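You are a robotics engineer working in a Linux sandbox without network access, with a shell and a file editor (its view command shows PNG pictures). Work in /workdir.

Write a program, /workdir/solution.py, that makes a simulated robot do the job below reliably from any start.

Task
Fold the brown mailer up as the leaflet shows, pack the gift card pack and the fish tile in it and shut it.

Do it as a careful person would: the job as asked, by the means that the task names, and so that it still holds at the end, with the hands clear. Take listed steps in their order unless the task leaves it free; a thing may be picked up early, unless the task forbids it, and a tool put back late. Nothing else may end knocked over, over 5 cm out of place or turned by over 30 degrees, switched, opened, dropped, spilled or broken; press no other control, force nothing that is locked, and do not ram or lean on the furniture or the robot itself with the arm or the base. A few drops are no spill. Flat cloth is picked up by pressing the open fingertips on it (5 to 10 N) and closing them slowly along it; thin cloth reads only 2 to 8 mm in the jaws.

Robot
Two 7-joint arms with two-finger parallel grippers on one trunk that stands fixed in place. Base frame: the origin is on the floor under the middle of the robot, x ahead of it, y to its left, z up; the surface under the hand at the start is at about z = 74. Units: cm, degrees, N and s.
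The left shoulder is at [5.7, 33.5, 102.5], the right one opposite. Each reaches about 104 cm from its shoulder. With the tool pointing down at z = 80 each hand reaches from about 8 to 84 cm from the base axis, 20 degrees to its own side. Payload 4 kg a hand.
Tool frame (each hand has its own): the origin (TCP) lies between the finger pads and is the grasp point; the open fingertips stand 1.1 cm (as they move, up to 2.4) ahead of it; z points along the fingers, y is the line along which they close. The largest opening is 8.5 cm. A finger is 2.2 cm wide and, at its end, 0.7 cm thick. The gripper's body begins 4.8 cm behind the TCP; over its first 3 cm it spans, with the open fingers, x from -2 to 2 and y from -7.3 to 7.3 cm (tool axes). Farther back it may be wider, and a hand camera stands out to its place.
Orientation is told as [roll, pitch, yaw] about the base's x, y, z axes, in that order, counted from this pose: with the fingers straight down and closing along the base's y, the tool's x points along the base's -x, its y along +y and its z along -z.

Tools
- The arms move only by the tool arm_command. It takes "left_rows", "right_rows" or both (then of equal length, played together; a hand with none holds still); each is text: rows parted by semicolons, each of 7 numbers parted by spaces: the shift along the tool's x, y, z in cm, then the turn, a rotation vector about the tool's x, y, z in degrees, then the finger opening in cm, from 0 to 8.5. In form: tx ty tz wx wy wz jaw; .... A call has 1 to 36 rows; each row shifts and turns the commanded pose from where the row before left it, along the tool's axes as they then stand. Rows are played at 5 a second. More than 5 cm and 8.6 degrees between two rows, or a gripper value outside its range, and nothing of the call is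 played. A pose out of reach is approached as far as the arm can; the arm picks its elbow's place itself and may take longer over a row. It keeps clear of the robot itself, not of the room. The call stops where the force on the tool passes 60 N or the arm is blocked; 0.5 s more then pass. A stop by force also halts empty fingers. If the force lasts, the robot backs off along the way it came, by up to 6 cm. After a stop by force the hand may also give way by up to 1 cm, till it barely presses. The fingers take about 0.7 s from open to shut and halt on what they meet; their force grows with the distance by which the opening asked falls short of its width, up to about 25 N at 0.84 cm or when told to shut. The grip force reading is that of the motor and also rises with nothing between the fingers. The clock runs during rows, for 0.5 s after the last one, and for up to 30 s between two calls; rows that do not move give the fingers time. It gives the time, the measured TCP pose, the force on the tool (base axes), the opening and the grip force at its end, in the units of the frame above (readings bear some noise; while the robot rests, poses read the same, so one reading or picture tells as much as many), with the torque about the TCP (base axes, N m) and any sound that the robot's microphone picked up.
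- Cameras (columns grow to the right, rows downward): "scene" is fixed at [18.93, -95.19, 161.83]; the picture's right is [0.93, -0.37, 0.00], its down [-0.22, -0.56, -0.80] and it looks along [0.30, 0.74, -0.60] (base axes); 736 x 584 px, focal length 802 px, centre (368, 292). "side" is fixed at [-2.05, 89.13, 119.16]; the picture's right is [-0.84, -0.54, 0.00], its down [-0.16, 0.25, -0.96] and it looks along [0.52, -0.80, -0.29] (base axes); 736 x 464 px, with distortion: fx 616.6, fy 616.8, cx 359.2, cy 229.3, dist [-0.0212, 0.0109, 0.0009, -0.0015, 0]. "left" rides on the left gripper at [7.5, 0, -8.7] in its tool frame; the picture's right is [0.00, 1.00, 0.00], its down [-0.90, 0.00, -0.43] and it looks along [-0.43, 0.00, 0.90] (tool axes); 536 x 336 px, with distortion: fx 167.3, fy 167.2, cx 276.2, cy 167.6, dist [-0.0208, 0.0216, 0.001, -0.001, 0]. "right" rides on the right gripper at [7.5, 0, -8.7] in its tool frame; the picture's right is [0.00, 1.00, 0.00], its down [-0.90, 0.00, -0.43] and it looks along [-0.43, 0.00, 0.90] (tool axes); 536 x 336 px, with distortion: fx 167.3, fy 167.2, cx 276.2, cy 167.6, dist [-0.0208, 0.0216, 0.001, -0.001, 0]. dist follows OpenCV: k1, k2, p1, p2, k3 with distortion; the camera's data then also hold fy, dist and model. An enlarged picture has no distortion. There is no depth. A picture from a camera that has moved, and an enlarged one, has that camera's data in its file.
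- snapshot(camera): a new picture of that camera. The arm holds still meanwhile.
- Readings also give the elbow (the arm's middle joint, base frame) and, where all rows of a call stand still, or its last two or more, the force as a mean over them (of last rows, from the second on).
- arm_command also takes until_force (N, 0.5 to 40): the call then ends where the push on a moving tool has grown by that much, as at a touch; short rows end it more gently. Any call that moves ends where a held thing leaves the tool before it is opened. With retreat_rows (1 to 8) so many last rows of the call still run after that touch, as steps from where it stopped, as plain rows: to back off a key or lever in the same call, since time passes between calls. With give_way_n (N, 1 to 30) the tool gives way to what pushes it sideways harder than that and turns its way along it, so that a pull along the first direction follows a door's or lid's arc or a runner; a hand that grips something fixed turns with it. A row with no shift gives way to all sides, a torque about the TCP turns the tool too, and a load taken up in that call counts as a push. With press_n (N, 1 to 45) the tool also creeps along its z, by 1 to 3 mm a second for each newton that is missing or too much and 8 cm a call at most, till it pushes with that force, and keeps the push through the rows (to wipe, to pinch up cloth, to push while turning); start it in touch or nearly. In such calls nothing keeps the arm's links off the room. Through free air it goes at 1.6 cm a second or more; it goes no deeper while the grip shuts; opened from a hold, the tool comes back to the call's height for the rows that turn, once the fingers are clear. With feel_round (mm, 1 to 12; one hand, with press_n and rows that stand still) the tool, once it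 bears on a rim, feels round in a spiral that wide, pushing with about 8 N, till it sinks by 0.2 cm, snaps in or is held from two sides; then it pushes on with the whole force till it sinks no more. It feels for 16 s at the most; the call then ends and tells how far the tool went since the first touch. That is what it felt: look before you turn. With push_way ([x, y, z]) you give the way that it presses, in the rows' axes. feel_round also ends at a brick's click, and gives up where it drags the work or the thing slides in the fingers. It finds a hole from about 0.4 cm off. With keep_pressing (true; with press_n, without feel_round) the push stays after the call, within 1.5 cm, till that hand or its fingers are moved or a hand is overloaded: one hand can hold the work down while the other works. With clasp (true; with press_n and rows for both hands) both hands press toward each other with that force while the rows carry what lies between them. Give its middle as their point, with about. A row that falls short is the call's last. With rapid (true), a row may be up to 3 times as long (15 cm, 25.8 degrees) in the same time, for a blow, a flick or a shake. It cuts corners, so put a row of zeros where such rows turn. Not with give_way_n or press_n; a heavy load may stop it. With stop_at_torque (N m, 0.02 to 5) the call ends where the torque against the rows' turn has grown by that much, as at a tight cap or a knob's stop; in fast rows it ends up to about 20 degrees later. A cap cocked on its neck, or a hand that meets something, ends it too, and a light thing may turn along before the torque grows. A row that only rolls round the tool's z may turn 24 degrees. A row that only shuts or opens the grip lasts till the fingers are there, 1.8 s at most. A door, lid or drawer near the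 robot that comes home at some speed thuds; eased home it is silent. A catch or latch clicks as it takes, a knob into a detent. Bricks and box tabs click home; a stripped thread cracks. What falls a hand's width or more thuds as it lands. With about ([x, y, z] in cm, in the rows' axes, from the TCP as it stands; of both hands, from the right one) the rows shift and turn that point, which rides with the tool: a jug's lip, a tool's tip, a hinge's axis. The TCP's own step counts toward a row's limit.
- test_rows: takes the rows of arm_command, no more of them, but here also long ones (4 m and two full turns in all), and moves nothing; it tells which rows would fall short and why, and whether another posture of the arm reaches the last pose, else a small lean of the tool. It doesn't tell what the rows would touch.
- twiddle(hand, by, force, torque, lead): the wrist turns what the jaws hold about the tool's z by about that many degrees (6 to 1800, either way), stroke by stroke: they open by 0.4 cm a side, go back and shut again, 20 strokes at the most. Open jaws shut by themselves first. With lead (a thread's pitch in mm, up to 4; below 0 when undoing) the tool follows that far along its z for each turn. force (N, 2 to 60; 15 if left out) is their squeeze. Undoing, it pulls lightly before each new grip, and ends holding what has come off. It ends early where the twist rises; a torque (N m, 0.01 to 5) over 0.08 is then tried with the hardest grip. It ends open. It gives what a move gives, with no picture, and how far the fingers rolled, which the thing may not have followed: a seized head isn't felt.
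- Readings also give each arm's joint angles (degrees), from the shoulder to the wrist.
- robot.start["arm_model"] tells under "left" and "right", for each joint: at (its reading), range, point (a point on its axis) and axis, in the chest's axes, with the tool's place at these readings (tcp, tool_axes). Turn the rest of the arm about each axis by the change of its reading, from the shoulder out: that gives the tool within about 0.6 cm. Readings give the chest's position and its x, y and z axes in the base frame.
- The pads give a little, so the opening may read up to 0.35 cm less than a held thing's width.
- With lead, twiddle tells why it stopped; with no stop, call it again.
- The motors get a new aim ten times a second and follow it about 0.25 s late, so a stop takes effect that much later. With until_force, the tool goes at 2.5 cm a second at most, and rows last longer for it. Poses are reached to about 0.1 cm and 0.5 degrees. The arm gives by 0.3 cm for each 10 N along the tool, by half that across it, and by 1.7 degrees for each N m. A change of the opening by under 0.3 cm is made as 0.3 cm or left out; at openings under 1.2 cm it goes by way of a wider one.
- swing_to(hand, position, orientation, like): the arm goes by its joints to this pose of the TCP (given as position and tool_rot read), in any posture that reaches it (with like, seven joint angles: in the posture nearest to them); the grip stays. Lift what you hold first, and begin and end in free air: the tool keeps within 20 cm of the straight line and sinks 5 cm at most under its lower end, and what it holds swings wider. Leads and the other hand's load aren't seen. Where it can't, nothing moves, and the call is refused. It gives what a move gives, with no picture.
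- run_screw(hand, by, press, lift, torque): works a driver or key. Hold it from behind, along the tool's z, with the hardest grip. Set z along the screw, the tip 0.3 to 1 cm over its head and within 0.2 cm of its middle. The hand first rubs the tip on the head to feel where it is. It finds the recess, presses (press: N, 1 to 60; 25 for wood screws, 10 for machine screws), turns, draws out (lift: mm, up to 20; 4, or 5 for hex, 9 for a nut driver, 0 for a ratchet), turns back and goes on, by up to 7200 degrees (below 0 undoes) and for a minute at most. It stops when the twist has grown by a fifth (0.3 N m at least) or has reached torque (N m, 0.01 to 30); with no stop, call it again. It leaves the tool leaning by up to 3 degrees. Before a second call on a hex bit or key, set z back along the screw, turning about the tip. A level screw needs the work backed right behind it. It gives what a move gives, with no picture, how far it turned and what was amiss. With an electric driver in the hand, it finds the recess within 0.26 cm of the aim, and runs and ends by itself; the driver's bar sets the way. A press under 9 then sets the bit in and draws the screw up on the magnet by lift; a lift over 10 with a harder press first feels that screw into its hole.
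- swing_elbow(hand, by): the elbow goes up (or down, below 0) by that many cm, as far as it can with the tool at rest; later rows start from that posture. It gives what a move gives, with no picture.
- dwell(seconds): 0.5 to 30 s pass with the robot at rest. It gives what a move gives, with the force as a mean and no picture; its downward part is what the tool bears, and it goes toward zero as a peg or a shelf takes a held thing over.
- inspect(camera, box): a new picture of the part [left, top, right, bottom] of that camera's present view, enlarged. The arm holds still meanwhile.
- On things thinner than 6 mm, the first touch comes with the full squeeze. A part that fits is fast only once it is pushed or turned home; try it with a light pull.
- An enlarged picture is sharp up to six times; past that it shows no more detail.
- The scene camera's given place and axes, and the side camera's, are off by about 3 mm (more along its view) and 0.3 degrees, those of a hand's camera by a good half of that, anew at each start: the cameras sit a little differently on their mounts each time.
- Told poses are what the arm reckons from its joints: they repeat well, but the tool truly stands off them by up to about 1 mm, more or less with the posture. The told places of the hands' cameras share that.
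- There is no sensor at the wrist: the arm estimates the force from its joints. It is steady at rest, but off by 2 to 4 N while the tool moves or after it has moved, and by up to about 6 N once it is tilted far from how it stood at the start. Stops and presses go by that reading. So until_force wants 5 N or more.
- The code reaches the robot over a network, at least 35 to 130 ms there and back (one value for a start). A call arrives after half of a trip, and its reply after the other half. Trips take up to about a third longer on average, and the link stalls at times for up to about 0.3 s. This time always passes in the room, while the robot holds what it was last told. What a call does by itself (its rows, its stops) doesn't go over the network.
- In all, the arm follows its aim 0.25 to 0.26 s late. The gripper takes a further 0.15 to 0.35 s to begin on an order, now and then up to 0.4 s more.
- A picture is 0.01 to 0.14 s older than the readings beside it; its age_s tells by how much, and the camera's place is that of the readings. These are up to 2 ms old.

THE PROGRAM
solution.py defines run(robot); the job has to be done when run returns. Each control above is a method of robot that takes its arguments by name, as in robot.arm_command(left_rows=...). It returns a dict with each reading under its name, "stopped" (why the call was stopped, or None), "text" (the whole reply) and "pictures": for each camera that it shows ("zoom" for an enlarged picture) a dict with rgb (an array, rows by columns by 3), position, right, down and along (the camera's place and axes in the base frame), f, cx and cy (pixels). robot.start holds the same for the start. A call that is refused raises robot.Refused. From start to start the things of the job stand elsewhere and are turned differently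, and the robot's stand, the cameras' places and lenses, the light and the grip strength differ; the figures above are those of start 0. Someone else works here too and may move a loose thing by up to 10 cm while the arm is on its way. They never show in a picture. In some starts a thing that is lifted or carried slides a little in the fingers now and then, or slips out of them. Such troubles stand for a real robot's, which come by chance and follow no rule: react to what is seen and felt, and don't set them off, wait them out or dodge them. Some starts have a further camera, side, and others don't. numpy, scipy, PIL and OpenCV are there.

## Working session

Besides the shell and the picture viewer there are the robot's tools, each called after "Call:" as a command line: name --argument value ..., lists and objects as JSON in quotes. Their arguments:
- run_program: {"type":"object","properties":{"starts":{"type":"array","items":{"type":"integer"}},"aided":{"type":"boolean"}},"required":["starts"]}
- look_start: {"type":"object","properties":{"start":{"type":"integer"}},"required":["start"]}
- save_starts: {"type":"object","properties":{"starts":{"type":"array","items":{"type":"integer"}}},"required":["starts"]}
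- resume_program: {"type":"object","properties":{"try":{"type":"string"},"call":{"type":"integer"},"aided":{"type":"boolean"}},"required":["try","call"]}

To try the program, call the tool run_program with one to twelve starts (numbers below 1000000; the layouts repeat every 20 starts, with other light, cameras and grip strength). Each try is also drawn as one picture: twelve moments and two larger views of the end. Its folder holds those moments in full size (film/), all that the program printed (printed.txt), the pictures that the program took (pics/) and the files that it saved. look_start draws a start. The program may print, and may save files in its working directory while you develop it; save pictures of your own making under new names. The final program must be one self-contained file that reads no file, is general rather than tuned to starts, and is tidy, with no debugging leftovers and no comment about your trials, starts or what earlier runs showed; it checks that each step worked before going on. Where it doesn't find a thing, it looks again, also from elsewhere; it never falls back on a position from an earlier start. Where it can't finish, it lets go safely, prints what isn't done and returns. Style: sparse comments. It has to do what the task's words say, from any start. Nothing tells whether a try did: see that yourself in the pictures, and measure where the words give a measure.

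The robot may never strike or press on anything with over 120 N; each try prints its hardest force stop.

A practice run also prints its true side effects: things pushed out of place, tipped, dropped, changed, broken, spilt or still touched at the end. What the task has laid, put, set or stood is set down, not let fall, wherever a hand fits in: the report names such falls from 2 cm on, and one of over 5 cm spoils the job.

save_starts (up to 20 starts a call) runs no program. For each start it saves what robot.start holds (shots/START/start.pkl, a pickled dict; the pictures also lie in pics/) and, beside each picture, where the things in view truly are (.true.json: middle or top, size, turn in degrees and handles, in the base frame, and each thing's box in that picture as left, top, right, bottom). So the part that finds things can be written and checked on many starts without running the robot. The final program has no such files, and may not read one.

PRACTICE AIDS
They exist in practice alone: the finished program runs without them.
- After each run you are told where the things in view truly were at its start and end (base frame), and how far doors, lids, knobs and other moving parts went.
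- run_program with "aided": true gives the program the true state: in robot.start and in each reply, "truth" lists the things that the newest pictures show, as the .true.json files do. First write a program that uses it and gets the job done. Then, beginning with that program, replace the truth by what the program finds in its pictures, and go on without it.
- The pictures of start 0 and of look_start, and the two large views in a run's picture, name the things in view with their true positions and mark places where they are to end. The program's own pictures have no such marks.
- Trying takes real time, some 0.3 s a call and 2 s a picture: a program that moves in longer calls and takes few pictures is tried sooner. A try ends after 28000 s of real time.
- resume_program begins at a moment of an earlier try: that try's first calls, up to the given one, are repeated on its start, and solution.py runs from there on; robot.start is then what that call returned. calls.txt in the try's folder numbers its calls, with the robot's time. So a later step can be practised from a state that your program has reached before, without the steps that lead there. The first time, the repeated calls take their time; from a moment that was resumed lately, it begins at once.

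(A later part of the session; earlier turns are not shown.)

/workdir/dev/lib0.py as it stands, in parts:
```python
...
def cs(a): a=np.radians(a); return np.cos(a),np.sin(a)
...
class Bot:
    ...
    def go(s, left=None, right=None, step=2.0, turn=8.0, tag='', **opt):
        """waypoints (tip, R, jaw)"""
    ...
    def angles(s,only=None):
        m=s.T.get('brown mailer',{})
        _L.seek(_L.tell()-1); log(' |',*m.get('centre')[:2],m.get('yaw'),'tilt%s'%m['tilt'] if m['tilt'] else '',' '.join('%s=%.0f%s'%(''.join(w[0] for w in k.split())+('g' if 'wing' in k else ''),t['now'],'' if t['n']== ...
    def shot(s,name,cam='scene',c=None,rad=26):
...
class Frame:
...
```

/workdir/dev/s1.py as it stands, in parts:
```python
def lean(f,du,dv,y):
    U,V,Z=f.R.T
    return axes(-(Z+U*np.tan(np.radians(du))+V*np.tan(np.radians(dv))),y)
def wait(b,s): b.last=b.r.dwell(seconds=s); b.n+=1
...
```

View /tmp/a.png

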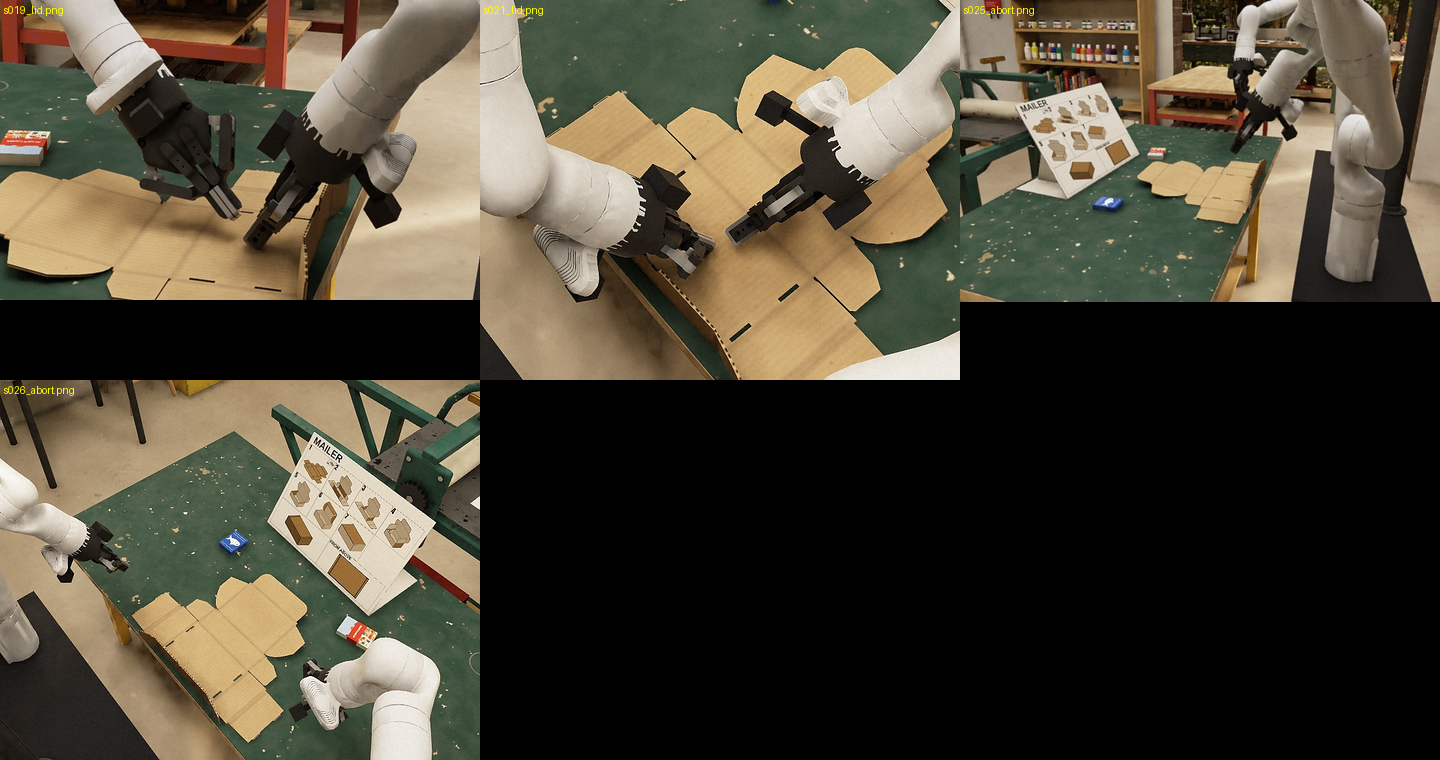

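```bash
cd /workdir; ls; ls runs | tail -5; cat dev/lib0.py; cat dev/s1.py; cat dev/s2.py; cat dev/last.sh; cat dev/mont.py
```

```text
dev
pics
runs
shots
solution.py
start0
021_start19
022_start19
023_start19
024_start19
025_start19
import numpy as np, time, pickle, cv2
from PIL import Image
from scipy.spatial.transform import Rotation as Rot
np.set_printoptions(precision=2, suppress=True, linewidth=200)
_L=open('log.txt','w')
def log(*a): print(*a,file=_L,flush=True)
R0 = np.diag([-1.0, 1.0, -1.0])
def rpy(r, p, y):
    return Rot.from_euler('xyz', [r, p, y], degrees=True).as_matrix() @ R0
def rv(v): return Rot.from_rotvec(np.radians(v)).as_matrix()
def A(*v): return np.array(v, float)
def ahead(jaw):
    y = 3.7 - (8.5 - jaw) / 2
    return 1.1 + np.sqrt(5.75 ** 2 - y * y) - 4.4
def proj(p,P):
    d=np.asarray(P,float)-np.array(p['position']); x=d@np.array(p['right']); y=d@np.array(p['down']); z=d@np.array(p['along'])
    x=x/z;y=y/z
    if 'dist' in p:
        k1,k2,p1,p2,k3=p['dist']; r2=x*x+y*y; f=1+k1*r2+k2*r2*r2+k3*r2**3
        x,y=x*f+2*p1*x*y+p2*(r2+2*x*x), y*f+p1*(r2+2*y*y)+2*p2*x*y
    return np.stack([p['f']*x+p['cx'], p.get('fy',p['f'])*y+p['cy']],-1)
class Stop(Exception): pass
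def cs(a): a=np.radians(a); return np.cos(a),np.sin(a)
def run(robot):
    b=Bot(robot)
    try: main(b)
    except Stop as e:
        log('ABORT',e,b.last['left_joint angles'],b.last['right_joint angles']); b.shot('abort',cam='side'); b.shot('abort')
class Bot:
    def __init__(s, robot):
        s.r = robot; s.last = robot.start; s.cmd = {}; s.n=0; s.T={}
        s.cams=dict(robot.start.get('pictures',{}))
        for h in ('left', 'right'):
            s.sync(h); s.cmd[h][2] = float(np.clip(s.last[h + '_opening'],0,8.5))
            if s.cmd[h][2]<0.3: s.cmd[h][2]=0
        s.truth(robot.start)
    def truth(s,r):
        for t in r.get('truth',[]): s.T[t['name'].replace('brown mailer ','')]=dict(t,n=s.n)
    def pose(s, h): return np.array(s.last[h + '_position']), rpy(*s.last[h + '_tool_rot'])
    def sync(s, h):
        j = s.cmd[h][2] if h in s.cmd else 8.5
        s.cmd[h] = [*s.pose(h), j]
    def tip(s,h):
        p,R=s.pose(h); return p+R[:,2]*ahead(min(8.5,max(0,s.last[h+'_opening'])))
    def F(s,h): return np.array(s.last[h+'_wrist_force'])
    def go(s, left=None, right=None, step=2.0, turn=8.0, tag='', **opt):
        """waypoints (tip, R, jaw)"""
        W = {h: w for h, w in (('left', left), ('right', right)) if w is not None}
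        for h in W:
            if isinstance(W[h], tuple): W[h] = [W[h]]
        n = max(len(w) for w in W.values())
        cur = {h: list(s.cmd[h]) for h in W}; rows = {h: [] for h in W}
        for i in range(n):
            tg = {}; k = 1
            for h in W:
                t, R, j = W[h][min(i, len(W[h]) - 1)]
                p0, Ra, j0 = cur[h]
                R = Ra if R is None else R; j = j0 if j is None else j
                t0 = p0 + Ra[:, 2] * ahead(j0)
                t = t0 if t is None else np.asarray(t,float)
                w = Rot.from_matrix(Ra.T @ R).as_rotvec()
                tg[h] = (t0, t, Ra, w, j0, j)
                k = max(k, int(np.ceil(np.linalg.norm(t - t0) / step - 1e-6)), int(np.ceil(np.degrees(np.linalg.norm(w)) / turn - 1e-6)))
            for h in W:
                t0, t, Ra, w, j0, j = tg[h]
                for m in range(1, k + 1):
                    f = m / k; R = Ra @ Rot.from_rotvec(w * f).as_matrix(); jj = j0 + (j - j0) * f
                    p = t0 + (t - t0) * f - R[:, 2] * ahead(jj)
                    pp, Rp, _ = cur[h]
                    rows[h].append((np.r_[Rp.T @ (p - pp), Rot.from_matrix(Rp.T @ R).as_rotvec(degrees=True), jj], [p, R, jj]))
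                    cur[h] = [p, R, jj]
        N = len(next(iter(rows.values())))
        for a in range(0, N, 36):
            kw = {h + '_rows': ';'.join(' '.join('%.4f' % x for x in r[0]) for r in rows[h][a:a + 36]) for h in W}
            t0=time.time()
            r = s.r.arm_command(**kw, **opt); s.last = r; s.n+=1; s.truth(r)
            for h in W:
                s.cmd[h] = rows[h][a:a + 36][-1][1]
                if r['stopped'] or 'press_n' in opt or (h+' hand out of reach') in r['text']: s.sync(h)
            s.log(tag,W,time.time()-t0)
            if 'out of reach' in r['text']: raise Stop('short')
            if r['stopped'] and 'until_force' not in opt: raise Stop('stopped')
            if r['stopped']: break
        return r
    def log(s,tag,W,dt=0):
        r=s.last
        log('#%d %s'%(s.n,tag),' '.join('%s(%.2f %.2f %.2f) F(%.0f %.0f %.0f)%s'%(h[0],*s.tip(h),*s.F(h),' o%.2f'%r[h+'_opening'] if r[h+'_opening']>.05 else '') for h in W),'STOP '+str(r['stopped'])[:70] if r['stopped'] else '', [l[:200] for l in r['text'].split('\n') if not l.startswith(('time_s','left_','right_','chest','left joints','right joints','stopped'))] or '', *['ERR%s %.2f'%(h[0],e) for h in ('left','right') for e in [np.linalg.norm(s.pose(h)[0]-s.cmd[h][0])] if e>1])
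    def angles(s,only=None):
        m=s.T.get('brown mailer',{})
        _L.seek(_L.tell()-1); log(' |',*m.get('centre')[:2],m.get('yaw'),'tilt%s'%m['tilt'] if m['tilt'] else '',' '.join('%s=%.0f%s'%(''.join(w[0] for w in k.split())+('g' if 'wing' in k else ''),t['now'],'' if t['n']==s.n else '?') for k,t in sorted(s.T.items()) if 'now' in t and abs(t['now'])>=0.5))
    def shot(s,name,cam='scene',c=None,rad=26):
        if c is None: r=s.r.snapshot(camera=cam); p=r['pictures'][cam]
        else:
            if cam not in s.cams: s.cams[cam]=s.r.snapshot(camera=cam)['pictures'][cam]; s.n+=1
            p=s.cams[cam]; x,y=proj(p,c); d=p['f']*rad/np.linalg.norm(np.array(c)-p['position'])
            H,Wd=p['rgb'].shape[:2]
            r=s.r.inspect(camera=cam,box=[int(max(0,x-d)),int(max(0,y-d*H/Wd)),int(min(Wd,x+d)),int(min(H,y+d*H/Wd))]); p=r['pictures']['zoom']
        s.n+=1; s.truth(r)
        Image.fromarray(p['rgb']).save('s%03d_%s.png'%(s.n,name)); return p
class Frame:
    def __init__(s,b=None,c=None,yaw=None):
        if b is not None:
            m=b.T['brown mailer']; c=m['centre']; yaw=m['yaw']
            if 'left inner wall' in b.T and 'right outer wall' in b.T and b.T['left outer wall']['n']==b.T['right outer wall']['n']==m['n']:
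                d=A(*b.T['right outer wall']['pivot'])-A(*b.T['left outer wall']['pivot']); yaw=np.degrees(np.arctan2(d[1],d[0]))
        s.c=A(c[0],c[1],73.97); s.yaw=yaw; s.R=rv([0,0,yaw]); s.Q=rv([0,0,yaw+90])
    def __call__(s,u,v,z): return s.c+s.R@A(u,v,z)
    def o(s,r,p,y): return s.Q@rpy(r,p,y)
def unit(v): v=np.asarray(v,float); return v/np.linalg.norm(v)
def axes(z,y):
    z=unit(z); y=np.asarray(y,float); y=unit(y-z*(y@z)); return np.column_stack([np.cross(y,z),y,z])
def pad(P,R,jaw,toward):
    """waypoint that puts the inner tip edge of the finger on side `toward` at P"""
    s=np.sign(R[:,1]@toward); return (P-s*jaw/2*R[:,1],R,jaw)
def resync(b,dl,dr):
    b.go(left=(b.tip('left')+dl,None,None),right=(b.tip('right')+dr,None,None)); b.sync('left'); b.sync('right')
def lean(f,du,dv,y):
    U,V,Z=f.R.T
    return axes(-(Z+U*np.tan(np.radians(du))+V*np.tan(np.radians(dv))),y)
def wait(b,s): b.last=b.r.dwell(seconds=s); b.n+=1
def front(b):
    f=Frame(b); U,V,Z=f.R.T
    L=lean(f,-45,15,-U); u=2.5; J=5
    def D(a): return lean(f,0,-a,f.R[:,1])
    def at(th,r,off=.15):
        c,s=cs(th); return f(u,-6.15-r*c-off*s,.15+r*s-off*c)
    b.go(left=[(f(0,2,8),L,0),(f(0,2,1.5),L,0)],right=[(f(18,-13,14),D(7),J),pad(f(u,-13,3),D(7),J,-V)],step=3)
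    b.go(left=(f(0,2,-.8),L,0),right=pad(f(u,-13,-.15),D(7),J,-V),step=.5)
    b.go(right=pad(f(u,-12.2+1.1,-.1),D(7),J,-V),step=.25)
    b.go(right=[pad(at(a,4.9-.003*a),D(7),J,-V) for a in np.arange(3,55,3)]+[pad(at(a,r),D(d),J,-V) for a,r,d in ((62,4.6,12),(70,4.6,14),(80,4.4,12))]); b.angles()
    f=Frame(b)
    b.go(right=[pad(at(80,4,.15),D(10),2,-V),(at(80,2,0),D(10),.7)],step=1); b.angles()
    b.go(right=[(None,None,0)]); b.angles()
    b.go(left=(f(-8,2,10),L,0),step=2); b.angles()
    f0=f; W=[]
    for t in np.linspace(0,1,6)[1:]:
        f=Frame(c=f0.c*(1-t)+t*A(38,0,0),yaw=f0.yaw*(1-t)+t*-90); W.append((at(80,2,0),D(10),0))
    b.go(right=W,left=(A(35,35,95),rpy(0,0,0),0),step=2); b.angles()
    for a0,a1 in ((80,120),(120,143),(143,146)):
        b.go(right=[(at(a,2,0),D(90-a) if a<170 else None,0) for a in np.linspace(a0,a1,6)],tag='ob%d'%a1); b.angles()
    b.shot('ob',cam='side',c=f(0,-3,5),rad=18)
    wait(b,5)
    b.go(right=[(at(a,2,0),D(90-a),0) for a in np.linspace(146,90,8)]); b.angles()
    b.go(right=[(None,None,3),(at(90,12,0),None,3)]); b.angles()
def back(b):
    f=Frame(b); U,V,Z=f.R.T
    L=lean(f,-10,-30,-U); u=1.5; uh=0; vh=0
    def D(l,yaw,side=25): return lean(f,side,l,-U*cs(yaw)[0]+V*cs(yaw)[1])
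    R=D(0,0,20)
    b.go(right=[(f(u+8,10,16),R,0),(f(u,31.5,8),R,0),(f(u,31.5,1),R,0)],left=[(f(uh,vh,14),L,0),(f(uh,vh,8),L,0),(f(uh,vh,1.8),L,0)],step=3)
    b.go(left=(f(uh,vh,-.6),L,0),right=(f(u,31.5,0),R,0),step=.5)
    b.go(right=(f(u,30.7-.7,0),R,0),step=.25); b.angles()
    def arc(a,r,e=1.1): c,s=cs(a); return f(u,6.15+r*c+e,r*s+.1)
    b.go(right=[(arc(a,22.75-.012*a),R,0) for a in np.arange(1.5,31,1.5)],tag='30'); b.angles()
    wait(b,3)
    b.go(right=[(arc(30,25),R,0)]); b.angles()
    R=D(0,0,50)
    b.go(right=[(f(16,28,7),R,0),(f(12,25.6,.8),R,0),(f(7.8,25.6,.8),R,0)],step=1.5,tag='scoop'); b.angles()
    def arc2(a,r,u): c,s=cs(a); return f(u,6.15+r*c,r*s)
    b.go(right=[(arc2(a,19.4,7.8-a*.005),R,0) for a in np.arange(5,41,5)],tag='40'); b.angles()
    b.go(right=[(arc2(a,19.2,7.6-(a-40)*.04),R,0) for a in np.arange(45,71,5)],tag='70'); b.angles()
    b.go(right=[(arc2(78,19.2,6),D(30,45,35),0),(arc2(78,19.2,5),D(35,90,25),0)],tag='78'); b.angles()
    b.go(right=[(f(3,11,12),D(40,90),0)],tag='dn'); b.angles()
    b.go(right=[(f(u,11,5),D(45,90),0),(f(u,9.7,3),D(45,90),0)],tag='dn'); b.angles()
    def at(th,r=4.5,off=.75): c,s=cs(th); return f(u,6.15+r*c+off*s,.15+r*s-off*c)
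    for a0,a1 in ((60,100),(100,125),(125,140),(140,147),(147,153)):
        b.go(right=[(at(a),D(48,90),0) for a in np.linspace(a0,a1,5)],tag='w%d'%a1); b.angles()
    b.shot('lid',cam='side',c=f(0,2,10),rad=24); b.shot('lid',c=f(0,2,10),rad=24)
    wait(b,5)
    b.go(right=[(at(a),D(48,90),0) for a in np.linspace(150,80,7)]+[(f(u,11,3),D(48,90),0),(f(24,12,3),D(48,90),0)]); b.angles()
    b.go(left=[(f(uh,vh,14),L,0),(f(-25,-5,20),L,0)],right=[(f(28,10,10),D(20,90),0),(f(28,5,20),D(0,0),0)],step=3); b.angles()
    b.shot('lid',cam='side',c=f(0,2,10),rad=24); b.angles()
d=$(ls -d /workdir/runs/* | sort -t/ -k4 -n | tail -${1:-1} | head -1); echo $d; cat $d/log.txt; cat $d/printed.txt
import sys,glob,os
from PIL import Image, ImageDraw
# usage: mont.py run pattern cols width
run=sys.argv[1] if len(sys.argv)>1 else '-1'
runs=sorted(glob.glob('/workdir/runs/*'),key=lambda s:int(os.path.basename(s).split('_')[0]))
d=runs[int(run)] if run.startswith('-') else [r for r in runs if int(os.path.basename(r).split('_')[0])==int(run)][0]
pats=(sys.argv[2] if len(sys.argv)>2 else 's*.png').split(',')
fs=[f for p in pats for f in sorted(glob.glob(d+'/'+p))]
cols=int(sys.argv[3]) if len(sys.argv)>3 else 3
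w=int(sys.argv[4]) if len(sys.argv)>4 else 560
ims=[Image.open(f).convert('RGB') for f in fs]
ims=[i.resize((w,int(i.height*w/i.width)),Image.LANCZOS) for i in ims]
rows=[ims[i:i+cols] for i in range(0,len(ims),cols)]
W=Image.new('RGB',(w*min(cols,len(ims)),sum(max(i.height for i in r) for r in rows))); y=0;k=0
for r in rows:
    for j,i in enumerate(r):
        ImageDraw.Draw(i).text((4,4),os.path.basename(fs[k]),fill=(255,255,0)); k+=1
        W.paste(i,(j*w,y))
    y+=max(i.height for i in r)
W.save('/tmp/a.png'); print(d,len(fs),W.size)
```

View /workdir/start0/pics/000_scene.png

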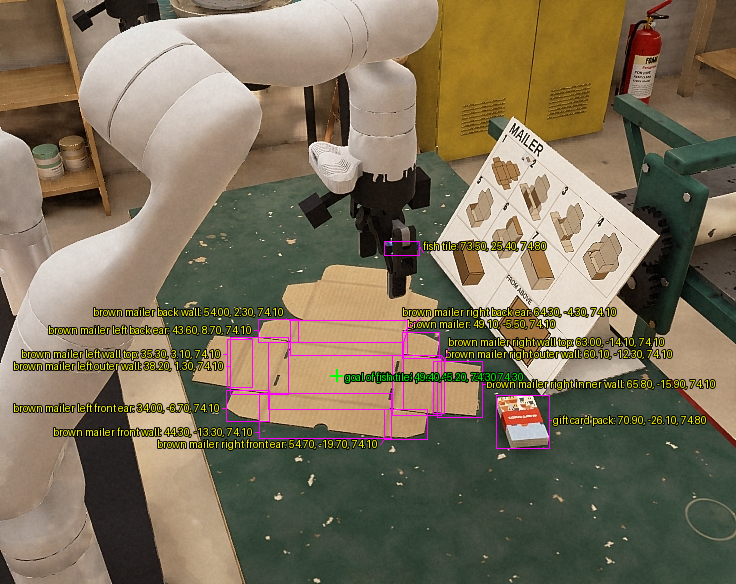

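```bash
cd /workdir; tail -4 runs/024_start19/calls.txt; tail -4 runs/024_start19/log.txt; ls runs/024_start19; grep -il drag runs/*/*.txt | head
cat > dev/s3.py <<'EOF'
def hands(s): return ('right','left') if s>0 else ('left','right')
def ears(b,s,top=138):
    f=Frame(b); U,V,Z=f.R.T
    w,h=hands(s)
    H=lean(f,-s*35,-5,V*(1 if h=='right' else -1)); R=lean(f,s*35,0,V*s)
    hp=(-s*2,-.5)
    b.go(**{h:[(f(-s*12,-2,16),H,0),(f(*hp,8),H,0),(f(*hp,1.8),H,0)],w:[(f(s*22,-8,14),R,0)]},step=3)
    b.go(**{h:(f(*hp,-.6),H,0)},step=.5); b.angles()
    for e,wall in ((-1,'front wall'),(1,'back wall')):
        th=b.T[wall]['now']; z=3.2
        v0=e*(6.15+z/np.tan(np.radians(th)))
        def at(a,r=4.2,off=.8):
            c,sn=cs(a); return f(s*(9.5+r*c+off*sn),v0-e*(r*sn-off*c),z)
        b.go(**{w:[(f(s*20,v0+e*3.5,z+1),R,0),(at(-35),R,0)]},step=2)
        for a0,a1 in ((-20,45),(45,90),(90,top)):
            b.go(**{w:[(at(a),R,0) for a in np.linspace(a0,a1,6)]},tag='e%d'%a1); b.angles()
        wait(b,5)
        b.go(**{w:[(at(a),R,0) for a in np.linspace(top,60,5)]+[(f(s*20,e*2,z+1),R,0)]}); b.angles()
    b.shot('ears',cam='side',c=f(0,2,5),rad=20); b.shot('ears',c=f(0,2,5),rad=20)
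    b.go(**{h:[(f(*hp,8),H,0),(f(-s*18,-2,16),H,0)],w:[(f(s*22,-4,14),R,0)]},step=3); b.angles()
EOF
cat dev/lib0.py dev/s1.py dev/s2.py dev/s3.py > solution.py; echo 'def main(b): ears(b,1); ears(b,-1)' >> solution.py
```

```text
38 83.3 s dwell
39 87.9 s arm_command
40 91.9 s arm_command
41 91.9 s inspect
#18 w140 r(42.63 -3.00 77.91) F(17 -6 7)   ERRr 1.27 | 38.1 0.6 -82.0  bw=127 fw=87 lfe=-13 l=-33 rfe=-13 rlwg=1 tf=1?
#19 w147 r(42.16 -2.99 77.59) F(15 -6 9)   ERRr 1.22 | 38.1 0.6 -82.0  bw=134 fw=87 lfe=-13 l=-47 rfe=-13 rlwg=1 tf=1?
#24  r(53.26 -22.07 77.93) F(1 0 1)   | 38.1 0.6 -82.0  bw=73 fw=87 lbe=-1 lfe=-13 l=-21 rbe=-1 rfe=-13 rlwg=1 tf=1?
#25  l(33.42 25.04 93.97) F(-0 1 -0) r(43.31 -28.13 94.01) F(1 0 1)   | 38.1 0.6 -82.0  bw=73? fw=87? lbe=-1 lfe=-13 l=-21? rbe=-1 rfe=-13 rlwg=1 tf=1? | 38.1 0.6 -82.0  bw=73? fw=87? lbe=-1 lfe=-13 l=-21? rbe=-1 rfe=-13 rlwg=1 tf=1?
calls.txt
film
film.png
log.txt
pics
printed.txt
s012_lid.png
s015_lid.png
s020_lid.png
s022_lid.png
s026_lid.png
solution.py
runs/007_start19/log.txt
runs/008_start19/log.txt
runs/009_start19/log.txt
```

Call:
resume_program --try "024_start19" --call 41 --aided true

```text
start 19: the program ran to its end; ended at 137 s after 22 calls; force stops 0; side effects: none; picture: runs/026_start19/film.png
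truly, at the start (base frame, cm): brown mailer middle [42.6, 3.7, 74.1], turned -90.0 degrees; gift card pack middle [72.9, -19.5, 74.8], turned 13.0 degrees; brown mailer inside top [43.0, 3.7, 74.3], turned -90.0 degrees; fish tile middle [68.4, 24.0, 74.8], turned 93.0 degrees; brown mailer right back ear middle [51.7, -8.6, 74.1], turned to 0.0 degrees (shut 90.0, open 0.0); brown mailer right inner wall middle [42.5, -16.0, 74.1], turned to 0.0 degrees (shut 90.0, open 0.0); brown mailer right wall top middle [42.6, -12.6, 74.1], turned to 0.0 degrees (shut 90.0, open 0.0); brown mailer left inner wall middle [42.7, 23.3, 74.1], turned to 0.0 degrees (shut 90.0, open 0.0); brown mailer left back ear middle [51.8, 15.8, 74.1], turned to 0.0 degrees (shut 90.0, open 0.0); brown mailer left wall top middle [42.7, 19.9, 74.1], turned to 0.0 degrees (shut 90.0, open 0.0); brown mailer right outer wall middle [42.6, -9.2, 74.1], turned to 0.0 degrees (shut 90.0, open 0.0); brown mailer left outer wall middle [42.7, 16.6, 74.1], turned to 0.0 degrees (shut 90.0, open 0.0); brown mailer right lid wing middle [61.0, -7.4, 74.1], turned to 0.0 degrees (shut 90.0, open 0.0); brown mailer left lid wing middle [61.1, 14.5, 74.1], turned to 0.0 degrees (shut 90.0, open 0.0); brown mailer left front ear middle [33.6, 15.9, 74.1], turned to -0.0 degrees (shut 90.0, open 0.0); brown mailer back wall middle [51.9, 3.6, 74.1], turned to -0.0 degrees (shut 90.0, open 0.0)
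truly, at the end (base frame, cm): brown mailer middle [38.3, 0.7, 74.1], turned -80.0 degrees; gift card pack middle [72.9, -19.5, 74.8], turned 13.0 degrees; brown mailer inside top [38.7, 0.8, 74.3], turned -80.0 degrees; fish tile middle [68.4, 24.0, 74.8], turned 93.0 degrees; brown mailer right front ear middle [36.1, -9.7, 77.5], turned to 81.8 degrees (shut 90.0, open 0.0); brown mailer right back ear middle [44.6, -8.4, 77.8], turned to 78.3 degrees (shut 90.0, open 0.0); brown mailer right lid wing middle [52.2, -8.0, 84.5], turned to 5.6 degrees (shut 90.0, open 0.0); brown mailer left front ear middle [29.1, 11.5, 76.9], turned to -13.1 degrees (shut 90.0, open 0.0); brown mailer left inner wall middle [34.9, 20.0, 74.2], turned to -0.0 degrees (shut 90.0, open 0.0); brown mailer right outer wall middle [40.5, -12.0, 74.2], turned to 0.0 degrees (shut 90.0, open 0.0); brown mailer right wall top middle [41.1, -15.3, 74.2], turned to -0.0 degrees (shut 90.0, open 0.0); brown mailer left wall top middle [35.5, 16.8, 74.2], turned to -0.0 degrees (shut 90.0, open 0.0); brown mailer right inner wall middle [41.7, -18.6, 74.2], turned to -0.0 degrees (shut 90.0, open 0.0); brown mailer left outer wall middle [36.1, 13.4, 74.2], turned to 0.1 degrees (shut 90.0, open 0.0); brown mailer front wall middle [31.8, -0.4, 77.1], turned to 80.7 degrees (shut 90.0, open 0.0); brown mailer lid middle [50.4, 2.8, 84.3], turned to -22.2 degrees (shut 90.0, open 0.0)
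truly, parts that move: brown mailer right back ear turns from 90 (shut) to 0 (open) degrees: 0 at the start, -1.9 to 135.3 on the way, 78.3 at the end; brown mailer right inner wall turns from 90 (shut) to 0 (open) degrees: 0 at the start, 0 to 0 on the way, -0 at the end; brown mailer right wall top turns from 90 (shut) to 0 (open) degrees: 0 at the start, 0 to 0 on the way, -0 at the end; brown mailer left inner wall turns from 90 (shut) to 0 (open) degrees: 0 at the start, 0 to 0 on the way, -0 at the end; brown mailer left back ear turns from 90 (shut) to 0 (open) degrees: 0 at the start, -1.9 to 0.1 on the way, -1.3 at the end; brown mailer left wall top turns from 90 (shut) to 0 (open) degrees: 0 at the start, 0 to 0 on the way, -0 at the end; brown mailer right outer wall turns from 90 (shut) to 0 (open) degrees: 0 at the start, 0 to 0.2 on the way, 0 at the end; brown mailer left outer wall turns from 90 (shut) to 0 (open) degrees: 0 at the start, 0 to 0.2 on the way, 0.1 at the end
```

```bash
cd /workdir; sh dev/last.sh; grep -i drag runs/00[789]*/log.txt | cut -c1-220; python3 dev/mont.py -1 's*.png' 2 600
```

```text
/workdir/runs/026_start19
#1  l(37.32 2.59 75.75) F(2 -0 0) r(33.27 -22.24 88.00) F(-1 0 1)  
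#2  l(37.33 2.57 74.84) F(-2 5 37)   ERRl 1.46 | 38.1 0.6 -82.0  bw=72 fw=83 lbe=-1 lfe=-13 l=-21 rbe=-1 rfe=-13 rlwg=1?
#3  r(30.31 -12.89 77.20) F(-0 -2 1)   ERRl 1.46
#4 e45 r(35.86 -12.70 77.31) F(-2 -2 2)   ERRl 1.46 | 38.1 0.6 -82.0  bw=72 fw=83 lbe=-1 lfe=-13 l=-21 rbe=-1 rfe=52 rlwg=1?
#5 e90 r(37.26 -9.74 77.26) F(-1 -2 1)   ERRl 1.46 | 38.1 0.6 -82.0  bw=72 fw=83 lbe=-1 lfe=-13 l=-21 rbe=-1 rfe=96 rlwg=1?
#6 e138 r(36.00 -6.50 77.30) F(1 -1 2)   ERRl 1.46 | 38.1 0.6 -82.0  bw=72 fw=81 lbe=-1 lfe=-13 l=-21 rbe=-1 rfe=141 rlwg=1?
#8  r(38.89 -19.29 78.25) F(0 1 3)   ERRl 1.46 | 38.1 0.6 -82.0  bw=72 fw=81 lbe=-1 lfe=-13 l=-21 rbe=-1 rfe=82 rlwg=1?
#9  r(49.96 -10.13 77.31) F(0 0 2)   ERRl 1.46
#10 e45 r(44.71 -11.51 77.27) F(2 -1 0)   ERRl 1.46 | 38.1 0.5 -82.0  bw=91 fw=81 lbe=-1 lfe=-13 l=-21? rbe=38 rfe=82 rlwg=1
#11 e90 r(42.43 -9.02 77.29) F(1 -2 2)   ERRl 1.46 | 38.1 0.5 -82.0  bw=89 fw=81 lbe=-1 lfe=-13 l=-21? rbe=98 rfe=82 rlwg=1
#12 e138 r(42.73 -5.52 77.36) F(0 -2 1)   ERRl 1.48 | 38.4 0.7 -80.0  bw=71 fw=81 lbe=-1 lfe=-13 l=-21? rbe=135 rfe=82 rlwg=6
#14  r(42.88 -18.72 78.25) F(-0 1 1)   ERRl 1.48 | 38.4 0.7 -80.0  bw=70 fw=81 lbe=-1 lfe=-13 l=-22 rbe=78 rfe=82 rlwg=6?
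#19  l(33.59 18.27 89.91) F(1 -0 -0) r(37.24 -21.62 88.01) F(-1 0 2)   | 38.3 0.7 -80.0  bw=70? fw=81? lbe=-1 lfe=-13 l=-22? rbe=78 rfe=82 rlwg=6
#20  l(27.66 20.79 88.32) F(1 -0 -1) r(38.35 -11.34 90.06) F(-1 -1 1)  ['left hand out of reach, approached as far as the arm can: row 4 (row 4: joint 4 at its end (1 is at the shoulder); short by 1.1 cm and 0.0 degrees)'] ERRr 17.43
ABORT short [-79.7, 38.9, -88.4, 144.7, 13.2, 24.5, 63.9] [-40.2, 34.6, -62.2, 121.4, -8.3, 32.6, 90.3]
runs/007_start19/log.txt:DRAG
runs/008_start19/log.txt:#3 drag l(45.47 5.62 74.23) F(-2 0 6) r(42.40 -24.34 80.01) F(1 1 2)  
runs/009_start19/log.txt:#3 drag l(49.42 3.47 74.22) F(-4 0 11) r(42.40 -24.34 80.01) F(-0 1 2)   ERRl 0.69
runs/009_start19/log.txt:#6 drag l(46.08 3.32 74.22) F(6 1 14) r(42.41 -24.33 80.00) F(0 1 2)   ERRl 1.24
runs/009_start19/log.txt:#9 drag l(49.60 3.11 74.22) F(-5 1 11) r(42.39 -24.34 80.01) F(0 1 2)   ERRl 0.71
runs/009_start19/log.txt:#12 drag l(46.05 3.10 74.23) F(6 -1 6) r(42.41 -24.33 80.00) F(0 1 1)   ERRl 0.84
runs/009_start19/log.txt:#15 drag l(49.84 3.00 74.04) F(-2 1 8) o8.71 r(42.40 -24.33 80.01) F(0 1 2)   ERRl 0.52
runs/009_start19/log.txt:#18 drag l(46.55 2.96 74.25) F(2 0 5) o8.50 r(42.41 -24.33 80.00) F(1 1 2)  
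runs/009_start19/log.txt:#21 drag l(49.56 2.75 74.25) F(-5 1 13) o2.83 r(42.39 -24.33 80.02) F(0 1 1)   ERRl 0.78
/workdir/runs/026_start19 4 (1200, 952)
```

View /tmp/a.png

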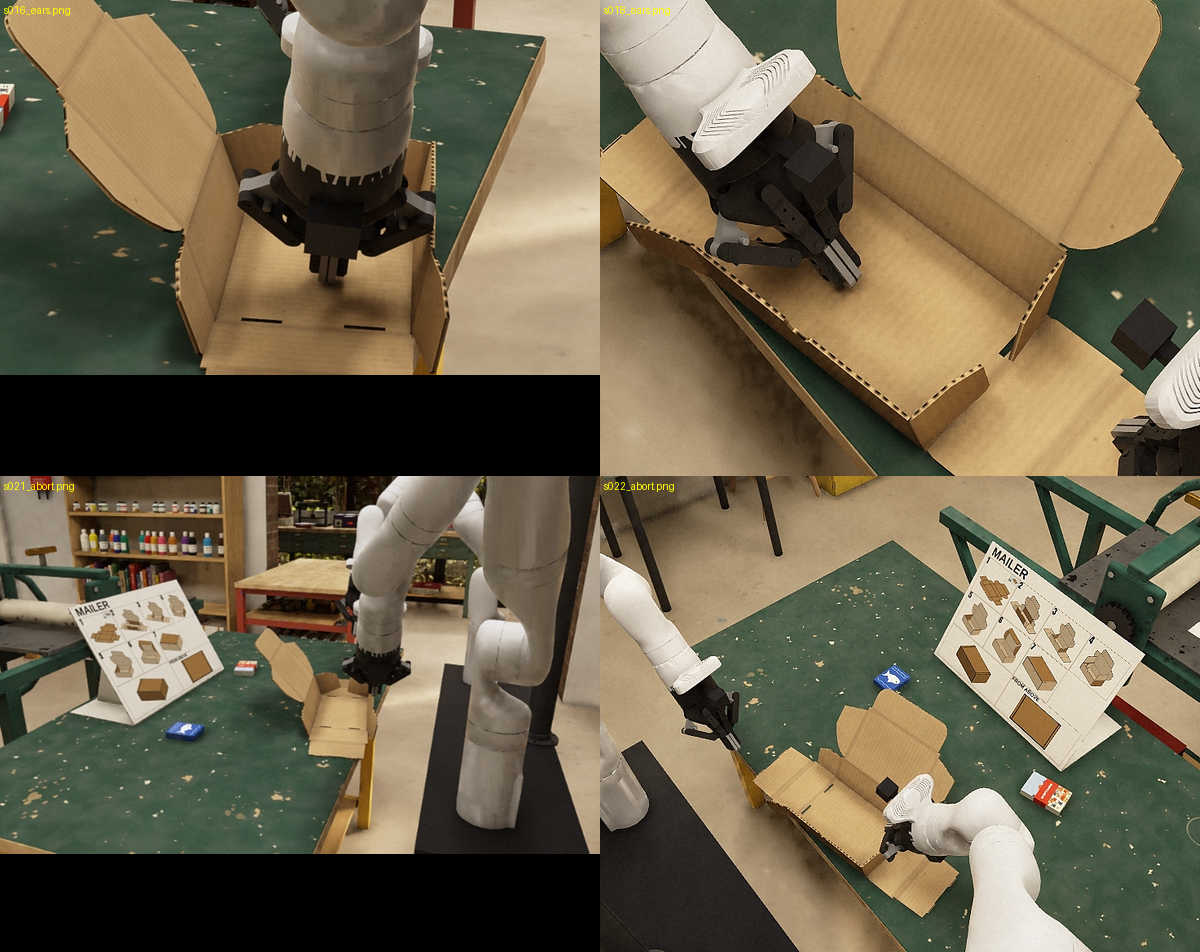

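```bash
cd /workdir; cut -c1-170 runs/009_start19/log.txt | head -30; sed -n '/^def main/,$p' runs/009_start19/solution.py | head -30; python3 - <<'EOF'
import pickle,numpy as np
s=pickle.load(open('shots/19/start.pkl','rb'))
for h in ('left','right'):
    m=s['arm_model'][h]; print(h,type(m), m if not isinstance(m,dict) else {k:(v if k!='joints' else '') for k,v in m.items()})
    if isinstance(m,dict) and 'joints' in m:
        for j in m['joints']: print(j)
print([k for k in s])
EOF
```

```text
#1  l(42.58 5.70 75.97) F(1 1 0) r(42.38 -24.37 79.96) F(1 1 2)  
#2  l(46.60 3.71 74.24) F(-2 3 12) r(42.40 -24.33 80.01) F(1 0 2)   ERRl 0.67
#3 drag l(49.42 3.47 74.22) F(-4 0 11) r(42.40 -24.34 80.01) F(-0 1 2)   ERRl 0.69
      [44.3, 3.4, 74.1] -90.0 0 
#4  l(49.57 3.74 75.99) F(0 2 -0) r(42.41 -24.33 80.00) F(-0 1 2)  
#5  l(48.35 3.57 74.21) F(-4 5 20) r(42.39 -24.33 80.02) F(-1 1 2)   ERRl 1.04
#6 drag l(46.08 3.32 74.22) F(6 1 14) r(42.41 -24.33 80.00) F(0 1 2)   ERRl 1.24
      [43.0, 3.3, 74.1] -90.0 0 
#7  l(45.37 3.51 76.00) F(1 1 -0) r(42.42 -24.33 80.00) F(0 1 2)  
#8  l(46.85 3.41 74.21) F(-2 4 13) r(42.40 -24.33 80.01) F(0 1 2)   ERRl 0.64
#9 drag l(49.60 3.11 74.22) F(-5 1 11) r(42.39 -24.34 80.01) F(0 1 2)   ERRl 0.71
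      [44.4, 3.1, 74.1] -89.0 0 
#10  l(49.85 3.33 76.02) F(1 0 -1) r(42.41 -24.33 80.00) F(0 1 2)  
#11  l(48.49 3.24 74.22) F(-2 2 12) r(42.40 -24.33 80.01) F(0 1 2)   ERRl 0.65
#12 drag l(46.05 3.10 74.23) F(6 -1 6) r(42.41 -24.33 80.00) F(0 1 1)   ERRl 0.84
      [43.2, 3.1, 74.2] -89.0 0 
#13  l(45.54 3.20 76.00) F(-0 -0 0) r(42.42 -24.33 80.00) F(0 1 1)  
#14  l(47.01 3.08 74.24) F(-1 3 13) o8.57 r(42.40 -24.33 80.01) F(0 1 2)   ERRl 0.67
#15 drag l(49.84 3.00 74.04) F(-2 1 8) o8.71 r(42.40 -24.33 80.01) F(0 1 2)   ERRl 0.52
      [45.5, 2.9, 74.1] -89.0 0 
#16  l(50.02 3.15 75.67) F(0 1 -1) o8.50 r(42.42 -24.34 80.00) F(0 1 2) STOP stopped in row 3 (left hand): the held thing left the tool; the comman 
#17  l(49.46 2.98 74.26) F(-0 1 4) o8.57 r(42.41 -24.34 80.00) F(0 1 1)  
#18 drag l(46.55 2.96 74.25) F(2 0 5) o8.50 r(42.41 -24.33 80.00) F(1 1 2)  
      [43.8, 2.9, 74.1] -89.0 0 
#19  l(46.45 2.94 76.01) F(0 1 -1) o8.50 r(42.42 -24.33 80.00) F(1 1 2)  
#20  l(47.87 2.96 74.24) F(-0 2 13) o2.90 r(42.40 -24.34 80.01) F(0 2 1)   ERRl 0.68
#21 drag l(49.56 2.75 74.25) F(-5 1 13) o2.83 r(42.39 -24.33 80.02) F(0 1 1)   ERRl 0.78
      [45.1, 2.7, 74.1] -88.0 0 
#22  l(49.81 3.07 75.94) F(2 1 -0) o3.11 r(42.41 -24.33 80.00) F(0 1 1) STOP stopped in row 3 (left hand): the held thing left the tool; the comman 
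#23  l(44.98 7.88 74.28) F(-1 4 16) r(42.40 -24.34 80.01) F(1 1 2)   ERRl 0.71
left <class 'dict'> {'at': [-15.12, 27.18, -43.59, 87.74, 19.24, 72.82, 148.97], 'range': [[-175.0, 175.0], [-126.0, 126.0], [-175.0, 175.0], [2.0, 145.0], [-175.0, 175.0], [-117.0, 117.0], [-175.0, 175.0]], 'point': [[6.0, 33.0, -12.84], [5.86, 33.52, 0.0], [14.97, 36.64, 18.72], [23.99, 38.6, 37.63], [40.8, 27.79, 31.67], [49.46, 22.56, 28.54], [49.45, 22.54, 11.8]], 'axis': [[0.0, 0.0, -1.0], [-0.2609, 0.9654, 0.0], [0.4409, 0.1192, 0.8896], [0.4032, 0.8592, -0.315], [0.8186, -0.4925, -0.2955], [0.5154, 0.8569, -0.0002], [-0.0002, -0.0002, -1.0]], 'slides': [False, False, False, False, False, False, False], 'tcp': [49.44, 22.54, -2.41], 'tool_axes': [[-1.0, -0.0001, 0.0002], [-0.0001, 1.0, -0.0002], [-0.0002, -0.0002, -1.0]]}
right <class 'dict'> {'at': [-3.72, 33.26, -41.28, 80.11, 21.84, 74.68, 141.57], 'range': [[-175.0, 175.0], [-126.0, 126.0], [-175.0, 175.0], [2.0, 145.0], [-175.0, 175.0], [-117.0, 117.0], [-175.0, 175.0]], 'point': [[6.0, -33.0, -12.84], [5.97, -33.54, 0.0], [17.44, -34.92, 17.59], [28.63, -35.17, 35.42], [44.02, -22.11, 30.18], [52.0, -15.72, 27.4], [51.98, -15.64, 10.65]], 'axis': [[0.0, 0.0, 1.0], [0.0648, 0.9979, 0.0], [-0.5473, 0.0355, -0.8362], [-0.5018, 0.7857, 0.3618], [-0.7539, -0.6023, 0.2623], [-0.6235, 0.7818, 0.003], [0.0003, -0.0036, 1.0]], 'slides': [False, False, False, False, False, False, False], 'tcp': [51.98, -15.59, -3.55], 'tool_axes': [[-1.0, -0.0026, 0.0003], [-0.0026, 1.0, 0.0036], [-0.0003, 0.0036, -1.0]]}
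['stopped', 'text', 'time_s', 'left_position', 'left_tool_rot', 'left_wrist_force', 'left_ft_torque', 'left_opening', 'left_grasp_force', 'left_joint angles', 'left_elbow', 'right_position', 'right_tool_rot', 'right_wrist_force', 'right_ft_torque', 'right_opening', 'right_grasp_force', 'right_joint angles', 'right_elbow', 'chest position', 'chest axes', 'pictures', 'arm_model']
```

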